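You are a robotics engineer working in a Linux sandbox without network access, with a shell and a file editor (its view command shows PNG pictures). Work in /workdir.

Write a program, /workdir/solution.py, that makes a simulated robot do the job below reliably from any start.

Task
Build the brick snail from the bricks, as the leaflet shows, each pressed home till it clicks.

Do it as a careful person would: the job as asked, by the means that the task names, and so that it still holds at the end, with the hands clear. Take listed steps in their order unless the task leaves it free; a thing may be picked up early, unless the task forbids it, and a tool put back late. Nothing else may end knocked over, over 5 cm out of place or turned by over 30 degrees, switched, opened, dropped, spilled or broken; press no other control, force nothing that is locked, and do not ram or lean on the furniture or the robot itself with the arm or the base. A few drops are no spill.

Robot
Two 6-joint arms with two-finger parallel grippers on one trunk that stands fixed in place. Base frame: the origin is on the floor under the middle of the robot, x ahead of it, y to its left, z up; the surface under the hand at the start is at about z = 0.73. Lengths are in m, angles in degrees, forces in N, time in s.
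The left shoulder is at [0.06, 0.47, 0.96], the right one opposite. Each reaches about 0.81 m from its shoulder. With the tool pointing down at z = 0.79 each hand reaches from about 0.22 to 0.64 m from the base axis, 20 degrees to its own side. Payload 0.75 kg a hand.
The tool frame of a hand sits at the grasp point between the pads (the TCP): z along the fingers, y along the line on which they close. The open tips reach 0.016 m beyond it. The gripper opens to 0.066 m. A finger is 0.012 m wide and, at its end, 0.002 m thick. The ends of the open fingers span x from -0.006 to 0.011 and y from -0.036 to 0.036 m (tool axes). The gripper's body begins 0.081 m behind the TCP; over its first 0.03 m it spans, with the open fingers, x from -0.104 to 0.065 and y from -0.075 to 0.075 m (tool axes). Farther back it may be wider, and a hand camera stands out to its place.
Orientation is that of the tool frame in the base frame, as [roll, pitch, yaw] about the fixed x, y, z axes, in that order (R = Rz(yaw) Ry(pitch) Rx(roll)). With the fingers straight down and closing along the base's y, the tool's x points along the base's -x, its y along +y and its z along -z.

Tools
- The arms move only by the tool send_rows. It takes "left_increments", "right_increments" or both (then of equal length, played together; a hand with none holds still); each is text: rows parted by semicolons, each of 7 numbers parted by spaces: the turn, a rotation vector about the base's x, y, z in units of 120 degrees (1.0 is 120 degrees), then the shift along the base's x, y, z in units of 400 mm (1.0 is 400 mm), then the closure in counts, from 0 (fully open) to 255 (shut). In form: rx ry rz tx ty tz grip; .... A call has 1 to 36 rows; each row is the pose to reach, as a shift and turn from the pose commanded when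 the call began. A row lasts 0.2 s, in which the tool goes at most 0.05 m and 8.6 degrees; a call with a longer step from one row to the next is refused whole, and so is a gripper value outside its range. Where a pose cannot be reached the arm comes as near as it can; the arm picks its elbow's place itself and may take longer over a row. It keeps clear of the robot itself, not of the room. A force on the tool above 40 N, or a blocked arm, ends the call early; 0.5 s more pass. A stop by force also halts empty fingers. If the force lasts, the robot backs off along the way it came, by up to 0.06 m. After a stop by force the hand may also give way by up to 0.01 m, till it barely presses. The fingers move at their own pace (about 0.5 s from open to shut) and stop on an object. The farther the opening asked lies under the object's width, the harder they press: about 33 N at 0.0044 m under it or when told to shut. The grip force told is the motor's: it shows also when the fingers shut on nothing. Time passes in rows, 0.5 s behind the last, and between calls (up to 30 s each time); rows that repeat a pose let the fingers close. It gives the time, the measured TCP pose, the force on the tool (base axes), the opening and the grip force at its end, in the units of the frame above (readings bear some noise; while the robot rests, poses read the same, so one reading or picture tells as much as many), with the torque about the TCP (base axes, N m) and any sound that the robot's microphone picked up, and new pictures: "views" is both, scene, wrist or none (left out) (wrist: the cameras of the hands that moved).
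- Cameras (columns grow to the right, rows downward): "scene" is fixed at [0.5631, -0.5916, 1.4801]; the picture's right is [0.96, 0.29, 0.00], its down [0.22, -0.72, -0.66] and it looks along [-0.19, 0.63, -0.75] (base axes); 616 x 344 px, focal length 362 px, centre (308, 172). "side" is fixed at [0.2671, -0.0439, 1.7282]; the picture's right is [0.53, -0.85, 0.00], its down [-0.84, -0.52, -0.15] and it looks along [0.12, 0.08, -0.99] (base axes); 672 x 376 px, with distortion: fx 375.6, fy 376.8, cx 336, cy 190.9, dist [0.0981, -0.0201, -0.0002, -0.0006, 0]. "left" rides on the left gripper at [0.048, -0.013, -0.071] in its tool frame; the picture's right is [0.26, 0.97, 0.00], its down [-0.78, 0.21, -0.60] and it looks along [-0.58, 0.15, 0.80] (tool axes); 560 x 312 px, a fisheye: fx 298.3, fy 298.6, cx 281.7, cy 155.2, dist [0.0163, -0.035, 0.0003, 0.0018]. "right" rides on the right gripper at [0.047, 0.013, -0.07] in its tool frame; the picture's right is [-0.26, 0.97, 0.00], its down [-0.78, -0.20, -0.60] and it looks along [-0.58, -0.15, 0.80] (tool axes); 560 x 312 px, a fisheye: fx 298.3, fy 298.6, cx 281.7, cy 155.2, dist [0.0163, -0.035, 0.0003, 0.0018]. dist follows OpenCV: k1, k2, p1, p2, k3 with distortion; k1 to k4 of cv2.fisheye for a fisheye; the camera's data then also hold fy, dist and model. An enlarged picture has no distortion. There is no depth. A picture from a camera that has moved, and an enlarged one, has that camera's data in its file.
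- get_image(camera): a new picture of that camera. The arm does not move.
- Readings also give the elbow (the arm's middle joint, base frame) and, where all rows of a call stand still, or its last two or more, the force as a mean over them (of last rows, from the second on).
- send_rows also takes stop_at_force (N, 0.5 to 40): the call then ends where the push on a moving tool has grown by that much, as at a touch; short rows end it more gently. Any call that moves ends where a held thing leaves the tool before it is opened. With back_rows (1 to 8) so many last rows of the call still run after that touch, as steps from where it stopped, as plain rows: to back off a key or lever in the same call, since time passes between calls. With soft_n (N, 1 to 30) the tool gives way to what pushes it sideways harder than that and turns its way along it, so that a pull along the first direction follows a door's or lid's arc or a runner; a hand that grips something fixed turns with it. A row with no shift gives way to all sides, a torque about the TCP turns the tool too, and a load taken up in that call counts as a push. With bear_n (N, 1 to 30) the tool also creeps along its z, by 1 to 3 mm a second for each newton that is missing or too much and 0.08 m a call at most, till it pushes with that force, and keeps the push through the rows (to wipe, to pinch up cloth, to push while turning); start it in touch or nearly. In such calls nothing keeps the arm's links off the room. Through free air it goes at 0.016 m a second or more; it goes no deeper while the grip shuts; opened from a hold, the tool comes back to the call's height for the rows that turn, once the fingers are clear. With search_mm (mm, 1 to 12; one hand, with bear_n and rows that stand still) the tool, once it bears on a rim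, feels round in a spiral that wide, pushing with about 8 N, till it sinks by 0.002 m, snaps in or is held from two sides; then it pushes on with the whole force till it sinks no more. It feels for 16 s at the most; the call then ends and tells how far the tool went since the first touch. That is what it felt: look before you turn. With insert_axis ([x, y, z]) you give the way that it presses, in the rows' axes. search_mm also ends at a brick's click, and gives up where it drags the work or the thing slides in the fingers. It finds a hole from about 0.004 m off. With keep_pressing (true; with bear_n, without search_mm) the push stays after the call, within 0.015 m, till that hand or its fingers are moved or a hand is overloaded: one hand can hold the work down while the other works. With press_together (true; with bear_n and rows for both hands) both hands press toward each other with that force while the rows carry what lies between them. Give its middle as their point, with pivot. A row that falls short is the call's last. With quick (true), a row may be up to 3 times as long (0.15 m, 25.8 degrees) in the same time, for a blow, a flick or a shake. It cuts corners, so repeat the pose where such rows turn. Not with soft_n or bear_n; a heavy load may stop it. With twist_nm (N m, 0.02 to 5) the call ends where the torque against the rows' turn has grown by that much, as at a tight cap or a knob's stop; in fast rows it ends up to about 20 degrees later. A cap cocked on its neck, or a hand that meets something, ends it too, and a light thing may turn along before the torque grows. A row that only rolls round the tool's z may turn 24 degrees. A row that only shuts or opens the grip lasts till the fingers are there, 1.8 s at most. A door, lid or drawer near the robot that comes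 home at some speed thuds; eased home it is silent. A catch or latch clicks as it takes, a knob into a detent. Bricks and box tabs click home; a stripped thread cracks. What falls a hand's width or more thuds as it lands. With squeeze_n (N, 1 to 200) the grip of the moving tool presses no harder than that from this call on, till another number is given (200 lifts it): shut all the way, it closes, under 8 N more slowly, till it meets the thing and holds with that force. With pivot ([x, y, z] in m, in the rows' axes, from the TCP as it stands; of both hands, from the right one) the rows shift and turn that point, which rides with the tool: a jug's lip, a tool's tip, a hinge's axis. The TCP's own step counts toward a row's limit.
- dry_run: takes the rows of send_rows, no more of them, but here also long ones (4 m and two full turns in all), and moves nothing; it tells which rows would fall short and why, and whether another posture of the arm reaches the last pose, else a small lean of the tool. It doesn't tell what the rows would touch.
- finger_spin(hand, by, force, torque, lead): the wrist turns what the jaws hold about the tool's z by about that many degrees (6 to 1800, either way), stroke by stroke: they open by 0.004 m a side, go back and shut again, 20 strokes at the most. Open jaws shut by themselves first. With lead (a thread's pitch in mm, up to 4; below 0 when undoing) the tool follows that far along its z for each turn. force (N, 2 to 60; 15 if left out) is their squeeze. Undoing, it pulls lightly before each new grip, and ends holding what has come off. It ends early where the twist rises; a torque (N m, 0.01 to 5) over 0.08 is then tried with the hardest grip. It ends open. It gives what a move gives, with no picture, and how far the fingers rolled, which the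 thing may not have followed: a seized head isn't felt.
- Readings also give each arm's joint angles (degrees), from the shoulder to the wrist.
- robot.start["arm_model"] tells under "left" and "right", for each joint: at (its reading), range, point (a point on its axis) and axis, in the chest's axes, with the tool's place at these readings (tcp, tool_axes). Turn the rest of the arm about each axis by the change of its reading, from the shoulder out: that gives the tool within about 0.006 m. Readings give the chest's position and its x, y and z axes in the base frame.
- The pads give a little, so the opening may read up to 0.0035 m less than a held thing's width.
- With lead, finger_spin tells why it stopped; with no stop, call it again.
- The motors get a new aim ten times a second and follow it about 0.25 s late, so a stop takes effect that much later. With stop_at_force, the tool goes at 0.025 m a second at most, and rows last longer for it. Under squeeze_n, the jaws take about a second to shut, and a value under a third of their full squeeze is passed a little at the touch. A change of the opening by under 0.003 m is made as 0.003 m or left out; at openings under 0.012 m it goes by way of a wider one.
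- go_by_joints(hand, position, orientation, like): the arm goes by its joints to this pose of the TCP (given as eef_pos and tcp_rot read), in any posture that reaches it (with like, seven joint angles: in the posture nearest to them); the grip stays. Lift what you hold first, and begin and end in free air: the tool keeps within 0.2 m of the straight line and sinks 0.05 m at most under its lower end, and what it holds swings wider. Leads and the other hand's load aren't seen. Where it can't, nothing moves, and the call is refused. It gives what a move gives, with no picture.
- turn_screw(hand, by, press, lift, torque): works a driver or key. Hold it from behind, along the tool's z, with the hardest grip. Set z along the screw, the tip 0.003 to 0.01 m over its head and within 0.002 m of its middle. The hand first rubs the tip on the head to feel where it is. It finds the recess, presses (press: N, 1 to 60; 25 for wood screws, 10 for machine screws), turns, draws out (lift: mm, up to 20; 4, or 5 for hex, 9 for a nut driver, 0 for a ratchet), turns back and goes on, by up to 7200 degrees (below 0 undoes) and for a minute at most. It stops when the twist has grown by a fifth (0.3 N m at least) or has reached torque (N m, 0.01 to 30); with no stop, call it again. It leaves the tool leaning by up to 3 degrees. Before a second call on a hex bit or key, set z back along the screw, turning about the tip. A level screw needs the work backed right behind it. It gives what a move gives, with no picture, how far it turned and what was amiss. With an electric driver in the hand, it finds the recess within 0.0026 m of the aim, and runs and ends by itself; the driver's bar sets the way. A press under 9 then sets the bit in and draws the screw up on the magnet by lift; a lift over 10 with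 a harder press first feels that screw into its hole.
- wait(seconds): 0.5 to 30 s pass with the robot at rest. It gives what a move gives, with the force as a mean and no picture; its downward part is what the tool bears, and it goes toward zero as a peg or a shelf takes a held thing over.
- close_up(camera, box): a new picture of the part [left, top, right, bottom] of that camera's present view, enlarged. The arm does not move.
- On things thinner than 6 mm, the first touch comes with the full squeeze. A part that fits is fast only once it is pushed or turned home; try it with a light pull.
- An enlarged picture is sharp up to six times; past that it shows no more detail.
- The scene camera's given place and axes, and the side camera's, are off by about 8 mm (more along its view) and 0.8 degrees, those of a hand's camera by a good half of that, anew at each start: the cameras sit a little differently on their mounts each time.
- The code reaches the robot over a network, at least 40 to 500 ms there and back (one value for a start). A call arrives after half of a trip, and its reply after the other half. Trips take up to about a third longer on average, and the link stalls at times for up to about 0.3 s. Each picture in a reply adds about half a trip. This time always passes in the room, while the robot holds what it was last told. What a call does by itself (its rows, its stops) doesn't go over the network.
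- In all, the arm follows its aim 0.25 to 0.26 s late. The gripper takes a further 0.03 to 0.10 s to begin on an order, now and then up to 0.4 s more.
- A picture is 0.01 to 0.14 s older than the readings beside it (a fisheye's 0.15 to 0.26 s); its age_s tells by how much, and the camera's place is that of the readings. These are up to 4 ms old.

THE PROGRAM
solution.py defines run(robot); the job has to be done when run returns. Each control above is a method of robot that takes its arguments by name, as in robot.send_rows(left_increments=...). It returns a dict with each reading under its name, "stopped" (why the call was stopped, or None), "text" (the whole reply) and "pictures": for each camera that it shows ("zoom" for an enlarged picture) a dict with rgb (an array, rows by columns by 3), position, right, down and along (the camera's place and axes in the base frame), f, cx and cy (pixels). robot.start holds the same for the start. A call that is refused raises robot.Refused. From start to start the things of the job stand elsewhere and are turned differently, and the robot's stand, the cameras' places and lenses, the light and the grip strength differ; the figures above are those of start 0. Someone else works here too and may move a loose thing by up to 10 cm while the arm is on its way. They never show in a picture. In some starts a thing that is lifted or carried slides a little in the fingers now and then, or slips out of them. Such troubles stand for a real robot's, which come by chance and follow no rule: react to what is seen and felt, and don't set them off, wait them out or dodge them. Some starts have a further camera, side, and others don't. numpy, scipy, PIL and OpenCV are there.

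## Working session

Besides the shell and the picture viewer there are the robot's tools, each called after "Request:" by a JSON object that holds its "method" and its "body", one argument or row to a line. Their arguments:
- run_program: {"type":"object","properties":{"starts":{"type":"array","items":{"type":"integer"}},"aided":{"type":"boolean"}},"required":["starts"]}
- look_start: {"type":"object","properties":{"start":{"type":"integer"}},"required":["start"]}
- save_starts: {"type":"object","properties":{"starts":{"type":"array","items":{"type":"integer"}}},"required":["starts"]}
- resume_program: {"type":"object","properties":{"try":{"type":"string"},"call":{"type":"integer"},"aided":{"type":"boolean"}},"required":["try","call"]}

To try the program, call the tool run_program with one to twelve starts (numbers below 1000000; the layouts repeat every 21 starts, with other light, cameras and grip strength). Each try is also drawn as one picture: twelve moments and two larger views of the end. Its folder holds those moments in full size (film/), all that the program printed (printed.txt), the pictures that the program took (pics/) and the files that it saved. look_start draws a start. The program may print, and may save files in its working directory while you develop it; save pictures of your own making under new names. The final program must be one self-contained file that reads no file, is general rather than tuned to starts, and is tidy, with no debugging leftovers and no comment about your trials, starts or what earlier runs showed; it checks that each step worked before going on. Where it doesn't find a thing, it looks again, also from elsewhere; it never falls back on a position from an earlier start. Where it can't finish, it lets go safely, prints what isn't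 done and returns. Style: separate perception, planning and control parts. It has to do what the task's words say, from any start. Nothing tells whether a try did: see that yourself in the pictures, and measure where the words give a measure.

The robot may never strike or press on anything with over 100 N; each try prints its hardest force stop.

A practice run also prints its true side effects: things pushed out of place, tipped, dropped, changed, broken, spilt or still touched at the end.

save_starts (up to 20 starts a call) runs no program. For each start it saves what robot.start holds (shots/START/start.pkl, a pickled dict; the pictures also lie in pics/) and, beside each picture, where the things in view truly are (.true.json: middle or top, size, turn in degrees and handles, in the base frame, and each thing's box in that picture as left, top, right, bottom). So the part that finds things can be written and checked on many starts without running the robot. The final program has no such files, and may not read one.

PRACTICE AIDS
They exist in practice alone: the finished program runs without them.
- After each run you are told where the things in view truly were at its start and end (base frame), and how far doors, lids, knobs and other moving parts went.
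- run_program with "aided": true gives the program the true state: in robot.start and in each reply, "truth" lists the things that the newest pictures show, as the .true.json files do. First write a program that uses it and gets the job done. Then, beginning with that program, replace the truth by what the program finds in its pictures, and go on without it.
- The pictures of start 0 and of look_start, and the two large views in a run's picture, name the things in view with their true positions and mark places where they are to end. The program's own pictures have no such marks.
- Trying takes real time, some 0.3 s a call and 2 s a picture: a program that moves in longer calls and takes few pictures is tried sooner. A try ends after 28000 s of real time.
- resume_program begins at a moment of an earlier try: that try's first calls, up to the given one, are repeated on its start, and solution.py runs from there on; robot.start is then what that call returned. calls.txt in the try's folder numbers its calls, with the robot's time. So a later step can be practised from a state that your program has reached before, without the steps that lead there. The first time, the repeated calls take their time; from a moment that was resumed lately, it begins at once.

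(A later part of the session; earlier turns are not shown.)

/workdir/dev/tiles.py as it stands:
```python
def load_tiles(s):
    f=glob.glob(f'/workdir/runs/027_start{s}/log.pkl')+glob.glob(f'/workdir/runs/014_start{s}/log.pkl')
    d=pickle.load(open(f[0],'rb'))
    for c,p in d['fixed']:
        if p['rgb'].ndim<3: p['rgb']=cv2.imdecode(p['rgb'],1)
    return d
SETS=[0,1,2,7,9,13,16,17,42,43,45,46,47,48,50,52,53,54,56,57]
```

```bash
cd /workdir && cat src/h_arm.py src/k_job.py
```

```text
# ======================================================================================
# Control: one arm, its gripper and its camera.
# ======================================================================================

STIFFNESS = np.array([43.0, 265.0, 190.0, 10.0, 37.0, 10.4])
BIAS_SPREAD = np.array([1.5, 1.5, 1.5, 2.5, 2.5, 2.5]) * DEG
HAND_VIEW = [80, 0, 480, 222]


class Setback(Exception):
    """A step did not work out, and the table has to be looked over again."""


class Give:
    """How far soft joints trail their aims: by their sag, by the play that friction leaves, and by a local trim."""

    def __init__(self, chain):
        self.chain, self.trim = chain, np.zeros(6)
        self.terms = np.tile([0.0, 1.0], (6, 1))
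        self.doubt = np.tile(np.diag([0.25 * DEG, 0.5]) ** 2, (6, 1, 1))

    def _usual(self, q):
        reach = norm((self.chain.links(q)[1] - self.chain.shoulder)[:2])
        return DEG * np.array([[0, -0.05 - 2.75 * reach, -0.31, 0, 0, 0],
                               [0.12, 0.15 + 1.4 * reach, 0.12 + 0.7 * reach, 0.1, 0.16, 0.1]])

    def sag(self, q):
        return self._usual(q)[0] + self.terms[:, 0] + self.trim

    def play(self, q):
        return self._usual(q)[1] * np.clip(self.terms[:, 1], 0.4, 2.2)

    def learn(self, aim, q, travel):
        """Takes in where the joints came to rest after they have moved by `travel` through free air."""
        if self.chain.stretch(self.chain.forward(q)) > SEAT_REACH:
            return
        sag, play = self._usual(q)
        for k in np.flatnonzero((np.abs(travel) > 0.5 * DEG) & (np.abs(travel) < 15 * DEG)):
            row, doubt = np.array([1, np.sign(travel[k]) * play[k]]), self.doubt[k]
            gain = doubt @ row / (row @ doubt @ row + (0.25 * DEG) ** 2)
            self.terms[k] += gain * np.clip(aim[k] - q[k] - sag[k] - row @ self.terms[k], -0.8 * DEG, 0.8 * DEG)
            self.doubt[k] = doubt - np.outer(gain, row @ doubt) + np.diag([0.02 * DEG, 0.02]) ** 2

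    def correct(self, shortfall, gain):
        trim = self.trim + gain * shortfall
        self.trim = trim * min(1, 0.7 * DEG / (np.abs(trim).max() + 1e-9))


class Arm:
    """`tool` is where the hand truly is, as far as known: the reading, corrected by the chain's bias.

    `aim` is what the soft joints were last told. Rows only add to it, so after a stop it is merely a guess.
    """

    def __init__(self, robot, side):
        self.robot, self.side = robot, side
        start = robot.start
        chest = pose(np.array(start["chest axes"]).T, start["chest position"])
        self.chain = Chain(start["arm_model"][side], chest)
        self.doubt = np.diag(BIAS_SPREAD ** 2)
        self.give = Give(self.chain)
        self.closure, self.sounds, self.popped = 0, "", False
        self._note(start)
        self.aim, self.aim_is_guess = self.joints + self.give.sag(self.joints), True
        self.looked_from = self.joints
        self.mount = inverse(self.chain.forward(self.joints)) @ View(start["pictures"][side]).frame

    def _note(self, reply):
        self.reply = reply #D
        axes = Rotation.from_euler("xyz", reply[self.side + "_tcp_rot"], degrees=True).as_matrix()
        self.joints = self.chain.solve(pose(axes, reply[self.side + "_eef_pos"]))
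        self.opening = reply[self.side + "_gripper_width"]
        self.squeeze = reply[self.side + "_grip_force"]
        self.force = reply.get(self.side + "_mean force", reply[self.side + "_ft_force"])
        self.moment = reply[self.side + "_moment"]

    def _call(self, control, **arguments):
        """Uses one of the robot's controls and notes what was heard meanwhile."""
        try:
            reply = control(**arguments)
        except self.robot.Refused as refusal:
            raise Setback(f"a call was refused: {refusal}") from None
        lines = reply.get("text", "").splitlines()
        heard = "".join(line for line in lines if line.startswith("heard"))
        self.sounds, self.popped = self.sounds + heard, self.popped or "pop" in heard
        [log('      SOUND', line) for line in lines if line.startswith("heard")] #D
        return reply

    @property
    def tool(self):
        return self.chain.forward(self.joints + self.chain.bias)

    def _joints_for(self, frame):
        return self.chain.solve(frame, self.joints + self.chain.bias) - self.chain.bias

    def _send(self, aims):
        """Plays joint aims as rows and rests on the last. Returns why the call was stopped, if it was."""
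        rows = []
        for aim in aims:
            rows += self.chain.steps(rows[-1] if rows else self.aim, aim)
        rows += rows[-1:] * 2
        while rows:
            part, rows = rows[:36], rows[36:]
            steps = [difference(self.chain.forward(q), self.chain.forward(self.aim)) for q in part]
            numbers = [" ".join(f"{v:.6f}" for v in np.r_[s[3:] / (120 * DEG), s[:3] / 0.4]) for s in steps]
            text = ";".join(f"{row} {self.closure}" for row in numbers)
            reply = self._call(self.robot.send_rows, **{self.side + "_increments": text}, views="none")
            self._note(reply)
            self.aim = part[-1]
            [log('      TEXT', line) for line in reply['text'].splitlines() if ':' not in line[:24] and not line.startswith('heard') and 'joints allow' not in line] #D
            if reply["stopped"] or "out of reach" in reply["text"]:
                log('      STOPPED', reply["stopped"], self.force, (self.aim - self.joints) / DEG, (self._felt_aim() - self.joints) / DEG) #D
                self.aim, self.aim_is_guess = self._felt_aim(), True
                return reply["stopped"] or "it cannot reach that far"
        return None

    def _felt_aim(self):
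        """The aim that the joints are pulled toward, reckoned from the force that the stiff ones read."""
        stretch = -np.r_[self.force, self.moment] @ self.chain.jacobian(self.joints) / STIFFNESS
        return self.joints + self.give.sag(self.joints) + stretch * (0, 1, 1, 0, 1, 0)

    def _confirm_aim(self):
        """Tells the robot the aim outright. The tool has to be in free air."""
        frame, like = self.chain.forward(self.aim), np.zeros(7)
        like[self.chain.used] = self.aim / DEG
        angles = Rotation.from_matrix(frame[:3, :3]).as_euler("xyz", degrees=True)
        with suppress(Setback):
            self._note(self._call(self.robot.go_by_joints, hand=self.side, position=frame[:3, 3].tolist(),
                                  orientation=angles.tolist(), like=like.tolist()))
            self.aim_is_guess = False
        log('      confirm', self.aim_is_guess, (self.aim - self.joints) / DEG) #D

    def _line(self, start, end, pace):
        """Joint aims that take the TCP along a straight line, easing in and out."""
        a, b = self.chain.forward(start), self.chain.forward(end)
        effort = max(norm(b[:3, 3] - a[:3, 3]) / 0.045, np.abs(end - start).max() / (12 * DEG),
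                     norm(difference(b, a)[3:]) / (8 * DEG), 1e-6)
        count = int(np.ceil(1.3 * effort / pace))
        shares = np.arange(1, count + 1) / count
        aims = []
        for share in 0.5 * (shares + 0.5 - 0.5 * np.cos(np.pi * shares)):
            q = start + share * (end - start)
            aims.append(self.chain.solve(pose(self.chain.forward(q)[:3, :3], (a + share * (b - a))[:3, 3]), q))
        return aims

    def go(self, *goals, pace=1.0, into_touch=False):
        """Moves the tool through these poses, leading each joint by its sag and its play."""
        if apart(goals[-1], self.tool) > 0.05:
            self.give.trim = np.zeros(6)
        aims, last, at = [], self.aim, self.joints
        for goal in goals:
            q = self._joints_for(goal)
            lead = np.where(np.abs(q - at) > 0.3 * self.give.play(q), np.sign(q - at), 0)
            taut = at + self.give.sag(at) + lead * self.give.play(at)
            aims += self._line(last, taut, 1.0) + self._line(taut, q + self.give.sag(q) + lead * self.give.play(q), pace)
            last, at, travel = aims[-1], q, q - at
        stopped = self._send(aims)
        if stopped:
            raise Setback(f"the {self.side} arm was stopped: {stopped}")
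        if self.aim_is_guess:
            if not into_touch and norm(self.chain.jacobian(at)[:3] @ travel) > 20 * MM:
                self._confirm_aim()
        elif not into_touch and norm(self.chain.jacobian(at)[:3] @ travel) < 45 * MM:
            self.give.learn(self.aim, self.joints, travel)
        log('      go', fmt(difference(self.tool, goals[-1])), 't %.0f' % self.reply['time'], 'w', self.opening, self.force, 'sync', (self._felt_aim() - self.aim)[[1, 2, 4]] / DEG) #D

    def settle(self, goal, tolerance):
        """Brings the tool to a pose in free air. If the joints fall short, it comes again from a run-up."""
        self.go(goal, pace=0.6)
        for tries in range(4):
            if self.miss(goal) < tolerance:
                return
            if tries:
                self.give.correct(self._joints_for(goal) - self.joints, 0.6)
            self.go(self.run_up(goal, unit(self.chain.shoulder - goal[:3, 3])), pace=0.6)
            self.go(goal, pace=0.4)

    def dip(self, goal, height):
        """Comes straight down to a pose from this height above it. Returns whether it got there."""
        for _ in range(4):
            self.settle(raised(goal, height), 1.8 * MM)
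            self.go(goal, pace=0.4, into_touch=True)
            miss = difference(goal, self.tool)
            if abs(miss[2]) < 2.2 * MM and norm(miss[:2]) < 3.5 * MM:
                return True
            if abs(miss[2]) < 5 * MM:
                self.give.correct(self._joints_for(raised(self.tool, miss[2])) - self.joints, 0.6)
        return False

    def miss(self, goal):
        return norm(difference(goal, self.tool)[:3])

    def run_up(self, frame, away):
        """A pose a little above `frame` and toward `away`, from which every joint has to move to reach it."""
        q = self.chain.solve(frame)
        outward = unit((frame[:3, 3] - self.chain.shoulder) * (1, 1, 0))
        back = self.chain.solve(shift(*np.copysign(5 * MM, outward @ away) * outward + 7 * MM * UP) @ frame)
        sides = np.where(away @ self.chain.jacobian(q)[:3] < 0, -1, 1)
        return self.chain.forward(back + np.array([0.3 * sides[0], 0, 0, 0.45 * sides[3], 0, 0.5]) * DEG)

    def swoop(self, over, goal, touch, gain):
        """Goes from a run-up to `over` and straight down toward `goal`; learns from where it lands.

        The tool is expected to be held up at the pose `touch` or under it.
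        """
        middle, end = self._joints_for(over), self._joints_for(goal)
        lead = np.sign(middle - self.joints)
        lead[[1, 4]] = np.sign(end - middle)[[1, 4]]
        path = np.r_[np.linspace(self.joints, middle, 4), np.linspace(middle, end, 4)[1:]]
        if self._send(path + self.give.sag(end) + lead * self.give.play(end)):
            raise Setback("the arm was stopped on its way down")
        wanted = raised(touch, min(self.tool[2, 3] - touch[2, 3], 0))
        self.give.correct(self._joints_for(wanted) - self.joints, gain)

    def push(self, force, way=-UP):
        """Leans on what the tool touches, by loading each joint's spring in proportion."""
        torque = force * way @ self.chain.jacobian(self.joints + self.chain.bias)[:3]
        lead = self.give.play(self.joints) * np.clip(torque / 0.3, -1, 1)
        goal = self.joints + self.give.sag(self.joints) + torque / STIFFNESS + lead
        count = 2 + int(np.abs(goal - self.aim).max() / (0.6 * DEG))
        self._send(np.linspace(self.aim, goal, count)[1:])
        log('      push', force, self.force, 'sync', (self._felt_aim() - self.aim)[[1, 2, 4]] / DEG, 'xyz', self.tool[:3, 3] / MM, 'w', self.opening) #D

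    def grip(self, opening):
        self.closure = int(np.clip(round(255 * (1 - opening / FULL_OPENING)), 0, 255))
        self._send([self.aim])

    def look(self):
        view = View(self._call(self.robot.close_up, camera=self.side, box=HAND_VIEW)["pictures"]["zoom"])
        view.frame = self.tool @ self.mount
        block_fingers(view, self.mount, self.opening)
        moved = min(norm(self.joints - self.looked_from), 1)
        self.doubt = self.doubt + np.eye(6) * ((0.03 * DEG) ** 2 + (0.6 * DEG) ** 2 * moved)
        self.looked_from = self.joints
        return view

    def _sensitivity(self, place):
        """How a thing that is seen at this place moves with the bias of each joint."""
        jacobian = self.chain.jacobian(self.joints + self.chain.bias)
        jacobian[:3] += np.cross(jacobian[3:].T, place - self.tool[:3, 3]).T
        return jacobian

    def measure(self, view, bodies, guess, unsure, slack, screens=()):
        """Fits a group that is near `guess`, with the covariance `unsure`, both in the base frame."""
        jacobian = self._sensitivity(guess[:3, 3])
        axes = np.kron(np.eye(2), view.frame[:3, :3])
        stiffness = axes.T @ np.linalg.inv(jacobian @ self.doubt @ jacobian.T + unsure) @ axes
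        seen = inverse(view.frame) @ guess
        return refine(view, bodies, seen, slack, (seen, stiffness), screens)

    def learn(self, view, fit, known, unsure):
        """Corrects the bias by a fit of something whose pose is `known` with the covariance `unsure`."""
        seen = view.frame @ fit.pose
        jacobian = self._sensitivity(seen[:3, 3])
        axes = np.kron(np.eye(2), view.frame[:3, :3])
        blur = axes @ np.linalg.inv(fit.information + np.eye(6)) @ axes.T
        blur += covariance(0.2 * MM, 0.2 * MM, 0.1 * DEG, 0.1 * DEG)
        gain = self.doubt @ jacobian.T @ np.linalg.inv(jacobian @ self.doubt @ jacobian.T + unsure + blur)
        self.chain.bias = self.chain.bias + gain @ difference(known, seen)
        self.doubt = self.doubt - gain @ jacobian @ self.doubt
        view.frame = self.tool @ self.mount


# ======================================================================================
# Control: the job.
# ======================================================================================

TRIES_PER_BRICK = 6


class Unfinished(Exception):
    """The job cannot go on."""


class Job:
    def __init__(self, robot):
        self.robot, self.layout = robot, Layout()
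        self.hands = [Hand(robot, side, self.layout) for side in ("left", "right")]
        self.chains = [hand.chain for hand in self.hands]
        pictures = robot.start["pictures"]
        self.zooms = {camera: zoom_boxes(View(pictures[camera])) for camera in ("side", "scene") if camera in pictures}
        self.builder = None
        self.unsure = set()

    def use(self, chain):
        """Takes the other arm out of the way and returns the hand of this one, ready for work."""
        hand, other = sorted(self.hands, key=lambda hand: hand.chain is not chain)
        if other.miss(other.parked) > 0.03:
            other.stand_by()
        if hand.miss(hand.parked) < 0.03:
            hand.stand_by()
        if not hand.has_bearings:
            hand.take_bearings()
        return hand

    def overviews(self):
        """Views from above: first those of the fixed cameras, then those of the hands from several places."""
        for hand in self.hands:
            hand.park()
        for camera, boxes in self.zooms.items():
            yield from_above([View(self.robot.close_up(camera=camera, box=box)["pictures"]["zoom"]) for box in boxes])
        for hand in self.hands:
            hand.stand_by()
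            hand.grip(FULL_OPENING)
            for lookout in hand.lookouts:
                hand.go(lookout)
                yield from_above([hand.look()])
            hand.park()

    def look_over(self):
        layout = self.layout
        census = survey(self.overviews(), layout.model(), layout.missing(), layout.doubted, layout.ground)
        if not census:
            raise Setback("the plate is not to be seen")
        layout.take_in(census)
        draw_plan(self) #D

    def relay(self, piece, keep_off=()):
        """Brings a brick a step nearer to lying where the building arm can take it."""
        plans = self.chains, self.builder, self.layout, piece, keep_off
        relay = plan_relay(*plans)
        if relay:
            return self.carry(piece, relay, keep_off)
        graspable = any(grasp.cost < RISKY for chain in self.chains for grasp in grasps(chain, self.layout, piece))
        drag = None if graspable or piece.kind is ROUND else plan_drag(self.chains, self.layout, piece)
        if drag:
            log('DRAG', piece, piece.pose[:2, 3], drag.move, 'lean', drag.tool[:2, 2]) #D
            self.use(drag.chain).drag(piece, drag.tool, drag.move)
            return self.look_over()
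        way = plan_making_way(*plans)
        if not way:
            raise Setback(f"the {piece} cannot be taken where it lies")
        log('WAY') #D
        return self.relay(*way)

    def carry(self, piece, relay, keep_off):
        hand = self.use(relay.chain)
        log('RELAY', piece, piece.pose[:2, 3], hand.side, '%.2f' % relay.grasp.cost, relay.grasp.opening, 'lean', relay.grasp.tool[:2, 2]) #D
        if hand.pick_up(piece, relay.grasp):
            hand.put_down(self.free_pose(hand, keep_off, otherwise=relay.target))

    def free_pose(self, hand, keep_off=(), otherwise=None):
        """Where a hand best puts down the brick that it holds."""
        _, target = best_put_down(hand.chain, self.builder, self.layout, hand.load, inverse(hand.held),
                                  hand.opening + 10 * MM, keep_off)
        log('  to', None if target is None else target[:2, 3]) #D
        return otherwise if target is None else target

    def prepare_site(self):
        """Sees to it that one arm reaches all places that are still empty."""
        layout = self.layout
        for _ in range(8):
            if self.builder and seat_margins(self.builder, layout.plate.pose, layout.missing()) > -10 * MM:
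                return
            site = plan_site(self.chains, layout)
            if not site:
                raise Setback("the plate cannot be brought within reach")
            self.builder, layout.plate.pose, goal = site
            log('SITE', self.builder.shoulder, fmt(difference(goal, layout.plate.pose))) #D
            if goal is not layout.plate.pose:
                obstacles = in_the_way(layout, goal)
                if obstacles:
                    self.relay(obstacles[0], sweep(layout.plate.pose, goal))
                else:
                    self.use(self.builder).slide_plate(goal)

    def fetch(self, place):
        """Gets a brick for this place into the building hand."""
        layout = self.layout
        for _ in range(7):
            pieces = [piece for piece in layout.loose if piece.matches(place)]
            if not pieces:
                raise Setback(f"no loose {place} is to be seen")
            options = [(building_grasp(self.builder, layout, piece, place), piece) for piece in pieces]
            grasp, piece = min(options, key=lambda option: (option[0].cost if option[0] else np.inf,
                                                           apart(option[1].pose, shift(*self.builder.shoulder))))
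            if grasp:
                hand = self.use(self.builder)
                log('PICK', piece, piece.pose[:2, 3], '%.2f' % grasp.cost, grasp.opening) #D
                if hand.pick_up(piece, grasp):
                    return hand
            else:
                self.relay(piece)
        raise Setback(f"the {place} cannot be brought within reach")

    def add(self, place):
        self.prepare_site()
        self.mend()
        hand = self.fetch(place)
        hand.set_brick(place)
        self.layout.built.append(place)
        self.unsure.add(place)
        self.make_fast(hand, place)

    def make_fast(self, hand, place):
        """Presses from above until the brick has clicked and is seen to be home."""
        clicked = False
        for _ in range(4):
            clicked = clicked or "click" in hand.sounds
            self.mend()
            rise, = hand.inspect([place])
            if clicked and rise < HOME:
                return self.unsure.discard(place)
            if not clicked and rise == np.inf:
                self.unsure.discard(place)
                self.layout.built.remove(place)
                raise Setback(f"the {place} has not stayed on its place")
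            hand.press_from_above(place)
            log('  TOP', hand.sounds) #D

    def mend(self):
        """If a brick was heard to come off its studs, presses on the model until it has clicked back."""
        if any(hand.popped for hand in self.hands):
            hand = self.use(self.builder)
            for place in topmost(self.layout):
                hand.press_from_above(place)
                log('  MEND', place, hand.sounds) #D
                if "click" in hand.sounds:
                    break
            for hand in self.hands:
                hand.popped = False

    def free_hands(self):
        """Puts down what a hand still holds, on a free spot or else where it came from."""
        for hand in self.hands:
            if hand.load and hand.opening > 8 * MM and hand.load.kind is not PLATE:
                hand.go(raised(hand.tool, 15 * MM), pace=0.4)
                hand.put_down(self.free_pose(hand, otherwise=hand.load.pose))
            elif hand.load:
                hand.let_go()

    def build(self):
        tries, lost = dict.fromkeys(LEAFLET, 0), True
        while self.layout.missing():
            place = self.layout.missing()[0]
            tries[place] += 1
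            if tries[place] > TRIES_PER_BRICK:
                raise Unfinished(f"the {place} could not be set")
            try:
                if lost:
                    self.free_hands()
                    self.look_over()
                lost = False
                log('=====', place); checkpoint(self) #D
                self.add(place)
            except Setback as trouble:
                log('SETBACK', trouble) #D
                print(f"Setback with the {place}: {trouble}.")
                lost = True
        hand = self.use(self.builder)
        hand.press_from_above(HEAD, 18)
        log('FINAL', hand.sounds) #D

    def withdraw(self):
        for step in [self.free_hands] + [hand.stand_by for hand in self.hands]:
            try:
                step()
            except Setback as trouble:
                print(f"Setback in withdrawing: {trouble}.")

    def report(self):
        for place in self.layout.missing():
            print(f"Not done: the {place} of layer {round(place.pose[2, 3] / BRICK_HEIGHT) + 1} is not set.")
        for place in self.unsure:
            print(f"Not sure: the {place} is set, but was not both heard and seen to go home.")
        if not self.layout.missing() and not self.unsure:
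            print("The snail is built; every brick clicked and was seen in its place.")


def run(robot):
    job = Job(robot)
    try:
        job.build()
    except (Unfinished, Setback) as trouble:
        print(f"Stopped: {trouble}.")
    job.withdraw()
    job.report()
```

```bash
cd /workdir && cat src/i_hand.py && cat dev/dbg.py dev/lib.py
```

```text
# ======================================================================================
# Control: taking, carrying and setting bricks.
# ======================================================================================

HOVER, RESTING, HOME = 6.5 * MM, 4.2 * MM, 2.2 * MM


class Hand(Arm):
    """An arm at work on the layout. `load` is the piece in its fingers, `held` that piece's pose in the tool."""

    def __init__(self, robot, side, layout):
        super().__init__(robot, side)
        self.layout, self.load, self.held, self.held_score = layout, None, None, None
        self.has_bearings = False
        outward = np.sign(self.chain.shoulder[1])
        self.ready = flat_pose(0.3, 0.42 * outward, 0.98, 0) @ DOWN
        self.parked = self._post(70 * DEG * outward, 0.22, 0.98)
        self.lookouts = [self._post(-inward * DEG * outward, span, 0.92)
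                         for inward, span in ((20, 0.22), (58, 0.27), (62, 0.47), (36, 0.45), (12, 0.45))]

    def _post(self, bearing, span, height):
        return flat_pose(*self.chain.shoulder[:2], height, bearing) @ shift(span) @ DOWN

    def travel(self, goal, pace=1.0):
        """Goes up, across and down to the goal, no higher than the things on the way call for."""
        points = hand_points(self.opening)
        if self.load:
            points = np.r_[points, apply(self.held, self.load.kind.corners)]
        start = self.tool
        height = passing_height(self.chain, self.layout, start, goal, points)
        way = [raised(frame, height - frame[2, 3]) for frame in (start, goal) if height > frame[2, 3]]
        self.go(*way, goal, pace=pace)
        self.check_load()

    def check_load(self):
        if self.load and self.opening < 8 * MM:
            raise Setback(f"the {self.load} is not in the hand")

    def stand_by(self):
        if self.miss(self.ready) > 0.03:
            self.go(raised(self.tool, max(0.87 - self.tool[2, 3], 0)), self.ready)

    def park(self):
        if self.miss(self.parked) > 0.03:
            self.stand_by()
            self.go(self.parked)

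    def sight(self, view, bodies, guess, radius, screens=()):
        """Fits a level group within `radius` of the guess. Returns the fit if it is a good one."""
        kind = bodies[0][0]
        yaws = np.arange(-2, 3) * min(5 * DEG, 2 * MM / kind.half[0]) if radius > 10 * MM and kind.symmetry else [0]
        unsure = covariance(10 * MM, 0.5 * MM, 0.1 * DEG, 5 * DEG)
        for rise, view.glare in ((0, 0), (0, GLARE), (6 * MM, GLARE), (-6 * MM, GLARE)):
            middle = raised(guess, rise)
            search = Search(view, apply(middle, UP * (kind.height + 2 * MM)), radius, norm(kind.half) + 25 * MM, 0.8 * MM)
            tries = [search.best(bodies, middle @ flat_pose(0, 0, 0, yaw), screens) for yaw in yaws]
            fit = self.measure(view, bodies, max(tries, key=lambda found: found[0])[1], unsure, 3 * MM, screens)
            fit = self.measure(view, bodies, view.frame @ fit.pose, unsure, 1 * MM, screens)
            if kind is PLATE and radius > PITCH / 2:
                fit = self.measure(view, bodies, view.frame @ count_studs(view, bodies, fit.pose, guess, screens), unsure, 1 * MM, screens)
            log('    sight', kind.form, kind.columns, 'rise', rise, '%.2f %.2f n%d' % (fit.score, fit.stud_score, fit.count), fmt(difference(view.frame @ fit.pose, guess))) #D
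            if fit.score > GOOD_FIT and fit.count > 30:
                return fit
        save(draw(view, bodies, fit.pose), 'lost') #D
        return None

    def locate(self, piece, radius):
        """Looks for a piece and for what lies next to it, and notes where they are."""
        view = self.look()
        bodies = self.layout.model() if piece.kind is PLATE else piece.kind.alone
        fit = self.sight(view, bodies, piece.pose, radius)
        if not fit:
            self.layout.doubted.append(piece.pose)
            raise Setback(f"the {piece} is not where it was seen")
        save(draw(view, bodies, fit.pose), 'locate') #D
        self.learn(view, fit, piece.pose, covariance(8 * MM, 0.3 * MM, 0.05 * DEG, 1.5 * DEG))
        found = levelled(view.frame @ fit.pose, piece.pose[2, 3])
        moved = found[:3, 3] - piece.pose[:3, 3]
        piece.pose = found
        for other in self.layout.loose:
            if other is not piece and apart(other.pose, found) < norm(other.kind.half) + norm(piece.kind.half) + 30 * MM:
                other.pose = shift(*moved) @ other.pose
        return view

    def take_bearings(self):
        """Finds the camera's place on the hand and a first correction of the joints, over a brick."""
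        self.stand_by()
        self.grip(FULL_OPENING)
        views = [self.look()]
        piece = min((piece for piece in self.layout.loose if piece.kind is not ROUND), default=self.layout.plate,
                    key=lambda piece: abs(apart(piece.pose, shift(*self.chain.shoulder)) - 0.42))
        outward = (piece.pose[:3, 3] - self.chain.shoulder)[:2]
        spot = self.chain.shoulder[:2] + unit(outward) * min(norm(outward), 0.55)
        for yaw in (25, -25, 0):
            self.travel(flat_pose(*spot, TABLE + 0.1, np.arctan2(*outward[::-1]) + yaw * DEG) @ DOWN)
            views.append(self.look())
        self.mount, score = fit_mount(views, self.mount, self.opening)
        log('  mount', score, self.mount[:3, 3]) #D
        self.locate(piece, 35 * MM)
        self.has_bearings = True

    def take(self, piece, grasp):
        """Brings the open fingers round a piece by sight and shuts them on it.

        Returns False if, seen from near by, the piece is out of reach for this grasp.
        """
        self.grip(grasp.opening)
        self.travel(raised(piece.pose @ grasp.tool, 55 * MM))
        self.layout.foiled.append(piece.pose @ grasp.tool)
        self.locate(piece, 28 * MM)
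        if not within_reach(self.chain, piece.pose @ grasp.tool):
            log('  BEYOND', (self.chain.solve(piece.pose @ grasp.tool) - self.chain.bias) / DEG) #D
            return False
        self.go(raised(piece.pose @ grasp.tool, 24 * MM), pace=0.6)
        self.locate(piece, 6 * MM)
        if not self.dip(piece.pose @ grasp.tool, 17 * MM):
            raise Setback(f"the fingers do not get down to the {piece}")
        seen = inverse(self.tool) @ piece.pose
        self.grip(0)
        log('    shut', self.opening, self.squeeze) #D
        self.load, self.held, self.held_score = piece, between_the_pads(seen, piece.kind), 0.66
        self.check_load()
        return True

    def pick_up(self, piece, grasp):
        if not self.take(piece, grasp):
            return False
        self.layout.loose.remove(piece)
        self.go(raised(self.tool, 28 * MM), pace=0.5)
        self.check_load()
        self.see_load(self.look())
        self.layout.foiled.pop()
        return True

    def see_load(self, view):
        """Finds how the brick lies in the fingers; it may have slid."""
        fit = fit_held(view, self.load.kind, self.mount, self.held, self.held_score - 0.08)
        log('    held %.2f n%d' % (fit.score, fit.count), fmt(difference(self.mount @ fit.pose, self.held))) #D
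        if fit.score < (0.36 if norm(difference(self.mount @ fit.pose, self.held)[:3]) < 1.5 * MM else 0.5):
            save(draw(view, self.load.kind.alone, fit.pose), 'badheld') #D
            raise Setback(f"the {self.load} does not lie right in the hand")
        self.held, self.held_score = self.mount @ fit.pose, fit.score

    def let_go(self):
        """Opens a little, so as not to touch anything else, and draws the fingers out upward."""
        margin = 4.5 * MM if self.load.kind is PLATE else 9 * MM
        self.grip(self.opening + margin)
        self.load = None
        self.go(raised(self.tool, 30 * MM), pace=0.5)

    def put_down(self, target):
        """Sets the brick on the table, level, and lets go once the table carries it."""
        piece = self.load
        self.travel(raised(target, 30 * MM) @ inverse(self.held))
        self.see_load(self.look())
        for depth in (3 * MM, 6 * MM, 10 * MM):
            goal = raised(target, -depth) @ inverse(self.held)
            self.go(goal, pace=0.3, into_touch=True)
            if self.tool[2, 3] > goal[2, 3] + 1.8 * MM:
                break
        piece.pose = levelled(self.tool @ self.held)
        self.layout.loose.append(piece)
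        self.let_go()

    def slide_plate(self, goal):
        """Pinches the plate by its studs and slides it over the table."""
        plate = self.layout.plate
        grasp = next((grasp for grasp in grasps(self.chain, self.layout, plate)
                      if within_reach(self.chain, goal @ grasp.tool)
                      and abs(self.chain.solve(goal @ grasp.tool) - self.chain.solve(plate.pose @ grasp.tool))[5] < np.pi), None)
        if not grasp:
            raise Setback("the plate cannot be taken hold of")
        log('  plate grasp', grasp.cost, fmt(difference(grasp.tool, DOWN))) #D
        if not self.take(plate, grasp):
            return
        self.go(raised(goal, 1 * MM) @ inverse(self.held), pace=0.3, into_touch=True)
        self.go(raised(goal, -1 * MM) @ inverse(self.held), into_touch=True)
        plate.pose = levelled(self.tool @ self.held)
        self.let_go()
        self.locate(plate, 20 * MM)
        self.layout.foiled.pop()

    def drag(self, piece, touch, move):
        """Rests the shut fingers lightly on a brick and draws it over the table."""
        self.grip(40 * MM)
        self.travel(raised(piece.pose @ touch, 45 * MM))
        self.layout.foiled.append(piece.pose @ touch)
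        self.locate(piece, 28 * MM)
        self.grip(0)
        self.settle(raised(piece.pose @ touch, 12 * MM), 2 * MM)
        pressed = raised(piece.pose @ touch, -3 * MM)
        self.go(pressed, pace=0.3, into_touch=True)
        self.go(shift(*move) @ pressed, pace=0.2, into_touch=True)
        self.go(raised(self.tool, 30 * MM), pace=0.5)

    def see_site(self, *radii, stuck_at=None):
        """Finds the held brick and the plate in one picture. Returns whether the plate hangs on the brick."""
        self.check_load()
        view, plate, model = self.look(), self.layout.plate, self.layout.model()
        self.see_load(view)
        brick = inverse(self.mount) @ self.held
        screens = [(self.load.kind, brick)]
        if stuck_at is not None and hangs_on(view, model, brick, stuck_at, screens):
            return True
        fits = (self.sight(view, model, plate.pose, radius, screens) for radius in radii)
        fit = next(filter(None, fits), None)
        if not fit:
            raise Setback("the plate is not where it was seen")
        save(draw(view, self.load.kind.alone, brick, draw(view, model, fit.pose, screens=screens), (255, 0, 255)), 'site') #D
        self.learn(view, fit, plate.pose, covariance(8 * MM, 0.3 * MM, 0.05 * DEG, 1.5 * DEG))
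        plate.pose = view.frame @ fit.pose
        return False

    def offset(self, target):
        log('    REL', fmt(difference(inverse(self.layout.plate.pose) @ self.tool @ self.held, target))) #D
        return offset_from(self.layout.plate.pose @ target, self.tool @ self.held, self.load.kind)

    def find_studs(self, place, target):
        """Sets the held brick down again and again, until it sinks onto its studs."""
        layout = self.layout
        away = layout.plate.pose[:3, :3] @ open_side(layout, place)

        def tool_at(height):
            return layout.plate.pose @ raised(target, height) @ inverse(self.held)

        self.travel(raised(self.run_up(tool_at(HOVER), away), 27 * MM))
        self.see_site(28 * MM)
        touched = None
        for attempt in range(30):
            self.go(*[] if touched is None else [raised(touched, 7 * MM)], self.run_up(tool_at(HOVER), away), pace=0.4)
            if self.see_site(6 * MM, 28 * MM, stuck_at=None if touched is None else target):
                log('  HANGS') #D
                self.go(touched, pace=0.3, into_touch=True)
                return self.press_held()
            self.swoop(tool_at(HOVER), tool_at(2.2 * MM), tool_at(RESTING), max(0.6 - 0.1 * attempt, 0.35))
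            sideways, height = self.offset(target)
            if "click" in self.sounds or ((sideways < 1.3 * MM or height < 3 * MM) and self.sinks(target)):
                log('  SET', place, 'attempts', attempt + 1, self.sounds) #D
                return None
            if self.popped:
                raise Setback("a brick of the model has come loose")
            touched = self.tool
        raise Setback(f"the {self.load} does not find its studs")

    def sinks(self, target):
        """Leans on the brick where it has landed. Returns whether its studs have taken it in."""
        if self.load.kind is ROUND:
            return self.ease_in()
        self.push(min(1.1 * self.squeeze, 24))
        if "click" not in self.sounds:
            self.see_site(6 * MM, 28 * MM)
        if "click" in self.sounds or sum(self.offset(target)) > 3.5 * MM:
            self.push(0)
            return "click" in self.sounds
        self.press_held()
        if "click" not in self.sounds:
            self.see_site(6 * MM, 28 * MM)
        return "click" in self.sounds or self.offset(target)[1] < HOME

    def press_held(self):
        if self.load.kind is ROUND:
            self.ease_in()
        else:
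            self.press(min(1.2 * self.squeeze, 32))

    def ease_in(self):
        """Presses a round brick harder step by step, as long as it gives. Returns whether it did.

        It stands on the overhang, which bears little: so the push leans toward the neck.
        """
        heights = []
        for force in np.arange(2, 12, 1.2):
            self.push(force, self.layout.plate.pose[:3, :3] @ (-0.2, 0, -1))
            heights.append(self.tool[2, 3])
            if self.sounds or (len(heights) > 3 and heights[-4] - heights[-1] < 0.6 * MM):
                break
        self.push(0)
        return "click" in self.sounds or heights[0] - heights[-1] > 1.2 * MM

    def press(self, most):
        """Presses harder step by step until something is heard."""
        for force in np.arange(min(most, 20), most + 1, 3):
            if not self.sounds and norm(self.force) < 34:
                self.push(force)
        self.push(0)

    def set_brick(self, place):
        """Sets the held brick on its studs, presses it and lets go."""
        targets = seatings(self.chain, self.layout, place, inverse(self.held))
        if not targets:
            raise Setback(f"the {self.load} cannot be set as it is held")
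        self.sounds = ""
        self.find_studs(place, targets[0][1])
        self.push(0)
        self.let_go()

    def press_from_above(self, place, most=32):
        """Presses on a brick's studs with the finger ends."""
        kind, plate = place.kind, self.layout.plate
        self.grip(0 if kind is ROUND else PITCH - 2 * MM)
        holds = [shift(*pressing_spot(place)) @ twin @ shift(z=FINGER_TIP) @ DOWN for twin in (ROUND if kind is ROUND else FOUR).twins()]
        hold = min(holds, key=lambda hold: norm(self.chain.solve(plate.pose @ hold) - self.joints))
        self.travel(raised(plate.pose @ hold, 30 * MM))
        self.locate(plate, 12 * MM)
        self.settle(raised(plate.pose @ hold, 9 * MM), 1.8 * MM)
        self.sounds = ""
        self.go(raised(plate.pose @ hold, -1 * MM), pace=0.2, into_touch=True)
        if kind is ROUND:
            self.ease_in()
        else:
            self.press(most)
        self.go(raised(self.tool, 30 * MM), pace=0.5)

    def inspect(self, places):
        """How far each of these bricks stands off its place; one that is not seen there is far off."""
        self.grip(FULL_OPENING)
        view, model = self.locate(self.layout.plate, 12 * MM), self.layout.model()
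        seen = self.sight(view, model, self.layout.plate.pose, 4 * MM).pose
        return [misfit(view, model, seen, place) for place in places]


import pickle, builtins, time
np.set_printoptions(precision=3,suppress=True,linewidth=220)
LOG=open('log.txt','w')
def log(*a): builtins.print(*a,file=LOG,flush=True)
def fmt(d): return '[%6.1f %6.1f %6.1f |%5.1f %5.1f %5.1f]'%(*(d[:3]/MM),*(d[3:]/DEG))
def draw(view,bodies,frame,img=None,col=(0,255,255),screens=()):
    if img is None: img=np.ascontiguousarray(view.rgb[...,::-1]).copy()
    e=edges_in_sight(view,bodies,frame,screens)
    for p in view.project(apply(frame,e.point)):
        cv2.circle(img,tuple(np.rint(p*16).astype(int)),10,col,-1,cv2.LINE_AA,4)
    return img
N=[0]
def save(img,tag):
    N[0]+=1;cv2.imwrite('v%03d_%s.jpg'%(N[0],tag),img);log('      pic',N[0],tag)
def draw_top(top,F):
    img=np.ascontiguousarray(top.rgb[...,::-1]).copy()
    for f in F: draw(top,f.kind.alone,inverse(top.frame)@f.pose,img)
    save(img,'top')
def draw_plan(job): log('  LOOSE',[(str(p),np.round(p.pose[:2,3],3).tolist()) for p in job.layout.loose],job.layout.plate.pose[:2,3],yaw_of(job.layout.plate.pose)/DEG,[(b.pose[:2,3],b.half) for b in job.layout.ground.blocks])
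def checkpoint(job):
    r=job.robot;state=dict(builder=job.chains.index(job.builder) if job.builder else None,
        hands=[{k:v for k,v in h.__dict__.items() if k in('doubt','aim_is_guess','closure','aim','looked_from','mount','has_bearings')} for h in job.hands],gives=[(h.give.terms,h.give.doubt,h.chain.bias) for h in job.hands],
        plate=job.layout.plate.pose,loose=[(p.colour,KINDS_.index(p.kind),p.pose) for p in job.layout.loose],built=[LEAFLET.index(b) for b in job.layout.built],zooms=job.zooms,
        blocks=[tuple(b) for b in job.layout.ground.blocks],ground={k:(v.astype(np.float16) if v.dtype!=bool else v) for k,v in job.layout.ground.__dict__.items() if k not in('grid','blocks')})
    t=max(h.reply['time'] for h in job.hands);pickle.dump(state,open('ck_%06.1f.pkl'%t,'wb'));log('  checkpoint',t)
KINDS_=[TWO,THREE,FOUR,SLOPE,ROUND,PLATE]
def restore(robot,path):
    now=robot.start
    class R:
        start=pickle.load(open('/workdir/shots/0/start.pkl','rb'))
    job=Job(R);job.robot=robot;state=pickle.load(open(path,'rb'));job.zooms=state['zooms']
    for k,(h,d) in enumerate(zip(job.hands,state['hands'])):
        h.__dict__.update(d);h.robot=robot;h._note(now);h.give.terms,h.give.doubt,h.chain.bias=state['gives'][k]
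    job.builder=None if state['builder'] is None else job.chains[state['builder']]
    L=job.layout;L.plate=Piece('green',PLATE,state['plate']);L.built=[LEAFLET[k] for k in state['built']]
    L.loose=[Piece(c,KINDS_[k],p) for c,k,p in state['loose']];G=L.ground=Ground.__new__(Ground)
    G.__dict__.update({k:(v.astype(np.float32) if v.dtype!=bool else v) for k,v in state['ground'].items()})
    G.grid=np.stack(np.broadcast_arrays(np.arange(AREA_NEAR,AREA_FAR,G.CELL)[:,None],np.arange(-AREA_SIDE,AREA_SIDE,G.CELL),TABLE),-1)
    G.blocks=[Column(*b) for b in state.get('blocks',[])]
    return job
import glob,sys,pickle,json,time,os
src=''.join(open(f).read() for f in sorted(glob.glob('/workdir/src/[a-y]_*.py')))
open('/tmp/_all.py','w').write(src)
exec(compile(src,'/tmp/_all.py','exec'))
sys.path.insert(0,'/workdir')
from dev.mont import mont
np.set_printoptions(precision=3,suppress=True,linewidth=200)
def log(*a): pass
def save(*a): pass
def kind_of(name):
    if 'plate' in name: return PLATE
    if 'sloped' in name: return SLOPE
    if 'round' in name: return ROUND
    for k,v in (('by-two',TWO),('by-three',THREE),('by-four',FOUR)):
        if k in name: return v
def true_pose(t):
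    return flat_pose(t['centre'][0],t['centre'][1],t['foot_top_z'][0],t['yaw']*DEG)
def draw(view,bodies,frame,img=None,col=(0,255,255),screens=(),k=1):
    if img is None: img=cv2.resize(np.ascontiguousarray(view.rgb[...,::-1]),None,fx=k,fy=k,interpolation=cv2.INTER_CUBIC)
    e=edges_in_sight(view,bodies,frame,screens)
    for p in view.project(apply(frame,e.point)):
        p=(p+.5)*k-.5
        cv2.circle(img,tuple(np.rint(p*16).astype(int)),14,col,-1,cv2.LINE_AA,4)
    return img
def fmt(d): return '[%6.1f %6.1f %6.1f | %5.1f %5.1f %5.1f]'%(*(d[:3]/MM),*(d[3:]/DEG))
from dev.plot import plot
BGR=dict(yellow=(0,190,240),red=(0,0,220),white=(200,200,200),blue=(220,60,0),black=(0,0,0),green=(60,160,40))
def draw_layout(L,title='',k=450,extra=()):
    im=np.full((int(.7*k),int(1.1*k),3),255,np.uint8)
    P=lambda p:np.rint(np.stack([(.58-p[...,1])*k,(.82-p[...,0])*k],-1)).astype(np.int32)
    g=L.ground.grid[::2,::2].reshape(-1,3)
    for p in P(g[L.ground.room(g)>0]): cv2.circle(im,tuple(p),3,(225,240,245),-1)
    for p in P(g[L.ground.gap(g)<=0]): cv2.circle(im,tuple(p),2,(90,90,90),-1)
    for y in(.47,-.47):
        for r in(.57,.70): cv2.circle(im,tuple(P(np.array([.06,y]))),int(r*k),(180,180,180),1)
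    def box(c,col,th=-1):
        q=P(apply(c.pose,box_corners((*-c.half,0),(*c.half,0))))
        cv2.drawContours(im,[cv2.convexHull(q)],-1,col,th)
    for p in [L.plate]+L.loose: box(column_of(p.kind,p.pose),BGR[p.colour])
    for b in L.built: box(column_of(b.kind,L.plate.pose@b.pose),BGR[b.colour])
    for c in extra: box(c,(255,0,255),1)
    cv2.putText(im,title,(5,15),0,.5,(0,0,0));return im
def load_pic(path):
    d=json.load(open(path[:-4]+'.json'));d['rgb']=cv2.imread(path)[...,::-1];return d
def nominal_mount(s,side):
    d=pickle.load(open(f'/workdir/shots/{s}/start.pkl','rb'))
    tool=pose(Rotation.from_euler('xyz',d[side+'_tcp_rot'],degrees=True).as_matrix(),d[side+'_eef_pos'])
    return inverse(tool)@View(d['pictures'][side]).frame
def draw_fingers(v,mount,opening,img=None,col=(0,255,255)):
    if img is None: img=np.ascontiguousarray(v.rgb[...,::-1]).copy()
    for p in v.project(finger_outline(v,mount,opening)[0]): cv2.circle(img,tuple(np.rint(p*16).astype(int)),16,col,-1,cv2.LINE_AA,4)
    return img
def draw_top(*a): pass
KINDS=[TWO,THREE,FOUR,SLOPE,ROUND,PLATE]
def load_ck(path):
    state=pickle.load(open(path,'rb'));d=pickle.load(open('/workdir/shots/0/start.pkl','rb'))
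    C=[Chain(d['arm_model'][s],shift(0,0,.96)) for s in('left','right')]
    for c,g in zip(C,state['gives']): c.bias=g[2]
    L=Layout();L.plate=Piece('green',PLATE,state['plate']);L.built=[LEAFLET[k] for k in state['built']]
    L.loose=[Piece(c,KINDS[k],p) for c,k,p in state['loose']];G=L.ground=Ground.__new__(Ground)
    G.__dict__.update({k:(v.astype(np.float32) if v.dtype!=bool else v) for k,v in state['ground'].items()})
    G.grid=np.stack(np.broadcast_arrays(np.arange(AREA_NEAR,AREA_FAR,G.CELL)[:,None],np.arange(-AREA_SIDE,AREA_SIDE,G.CELL),TABLE),-1)
    G.blocks=[Column(*b) for b in state.get('blocks',[])]
    return C,(None if state['builder'] is None else C[state['builder']]),L
```

```bash
cd /workdir && grep -h "FINAL" runs/0[23]*/log.txt | sort | uniq -c; grep -h "misfit" runs/03[34]*/log.txt | awk '{for(i=1;i<=NF;i++) if($i ~ /^n[0-9]+$/) print $(i-1), $i, $2,$3,$4}' | sort -n | head -20; grep -h "misfit" runs/03[34]*/log.txt | wc -l; cat dev/stats.py dev/simplan.py
```

```text
     22 FINAL 
0.00 n0 black round 0.00
0.00 n0 black round 0.00
0.22 n41 black round 0.22
0.25 n24 black round 0.25
0.25 n32 black round 0.25
0.56 n137 red 2x2 slope
0.58 n77 black round 0.58
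0.62 n137 red 2x2 slope
0.63 n137 red 2x2 slope
0.63 n77 black round 0.63
0.64 n270 red 2x3 brick
0.64 n270 red 2x3 brick
0.64 n63 black round 0.64
0.64 n66 black round 0.64
0.64 n77 black round 0.64
0.65 n361 blue 2x4 brick
0.65 n63 black round 0.65
0.65 n68 black round 0.65
0.65 n73 black round 0.65
0.65 n77 black round 0.65
228
import glob,re,sys,numpy as np,collections
runs=[r for p in sys.argv[1:] for r in sorted(glob.glob('/workdir/runs/'+p+'_*'))]
for r in runs:
    T=open(r+'/log.txt').read();out=[]
    S=collections.defaultdict(list)
    for m in re.finditer(r'sight (\w+) \d+ rise (\S+) (\S+) (\S+) n(\d+)',T):
        if m[2]=='0': S[m[1]].append((float(m[3]),float(m[4])))
    H=[float(m[1]) for m in re.finditer(r'held (\S+) n',T)];M=[float(m[1]) for m in re.finditer(r'misfit .*? (\d\.\d\d) n',T)]
    print(r[14:].ljust(14),' '.join('%s %s'%(k,np.sort([a for a,b in v])[:3]) for k,v in sorted(S.items())),'held',np.sort(H)[:2],'mis',np.sort(M)[:2])
exec(open("/workdir/dev/lib.py").read());exec(open('/workdir/dev/tiles.py').read())
KINDS=[TWO,THREE,FOUR,SLOPE,ROUND,PLATE];d=pickle.load(open('/workdir/shots/0/start.pkl','rb'))
C=[Chain(d['arm_model'][s],shift(0,0,.96)) for s in('left','right')]
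def get_layout(s):
    d=load_tiles(s);top=from_above([View(p) for c,p in d['fixed'] if c=='side'])
    F,F2=([Sighting(KINDS[f[0]],*f[1:]) for f in pickle.load(open(f'/tmp/F_{s}_{cam}.pkl','rb'))] for cam in('side','scene'))
    if len(F)<15: F=merged(F,F2)
    L=Layout();L.take_in(Census([f.pose for f in F if f.kind is PLATE][0],allot(F,LEAFLET,[]),Ground(top,F)));return L
if __name__=='__main__':
  for s in map(int,sys.argv[1:]) if len(sys.argv)>1 else SETS:
    t0=time.time();L=get_layout(s);site=plan_site(C,L);out=[]
    if not site: print(s,'NO SITE');continue
    b,L.plate.pose,goal=site;out.append('%s %s'%('LR'[C.index(b)],np.round(difference(goal,L.plate.pose)[[0,1,5]]/[MM,MM,DEG])))
    def relay(p,keep=()):
        plan=plan_relay(C,b,L,p,keep)
        if plan:
            c,g,tg=plan;p.pose=tg;out.append('%s%.1f@%d'%('LR'[C.index(c)],g.cost,np.arccos(-g.tool[2,2])/DEG));return True
        can=any(g.cost<RISKY for c in C for g in grasps(c,L,p))
        dr=None if can else plan_drag(C,L,p)
        if dr: p.pose=shift(*dr.move)@p.pose;out.append('DRAG%s%s@%d'%('LR'[C.index(dr.chain)],np.round(dr.move[:2]/MM),np.arccos(-dr.tool[2,2])/DEG));return True
        w=plan_making_way(C,b,L,p,keep)
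        if w: out.append('WAY');return relay(*w)
        out.append('FAIL-'+str(p)+str([len(grasps(c,L,p)) for c in C]));cv2.imwrite('/tmp/fail_%d.png'%s,draw_layout(L,str(p),900));return False
    if goal is not L.plate.pose:
        for p in in_the_way(L,goal): relay(p,sweep(L.plate.pose,goal))
        out.append('plate%d'%len(grasps(b,L,L.plate)));L.plate.pose=goal
    for place in LEAFLET:
        for k in range(5):
            o=[(building_grasp(b,L,p,place),p) for p in L.loose if p.matches(place)]
            g,p=min(o,key=lambda o:o[0].cost if o[0] else 1e9)
            if g or not relay(p): break
        out.append(('(%.1f)'%g.cost if g.cost>1.5 else '.') if g else 'NONE');L.loose.remove(p);L.built.append(place)
    print(s,s%21,' '.join(out),'%.0fs'%(time.time()-t0),flush=True)
```

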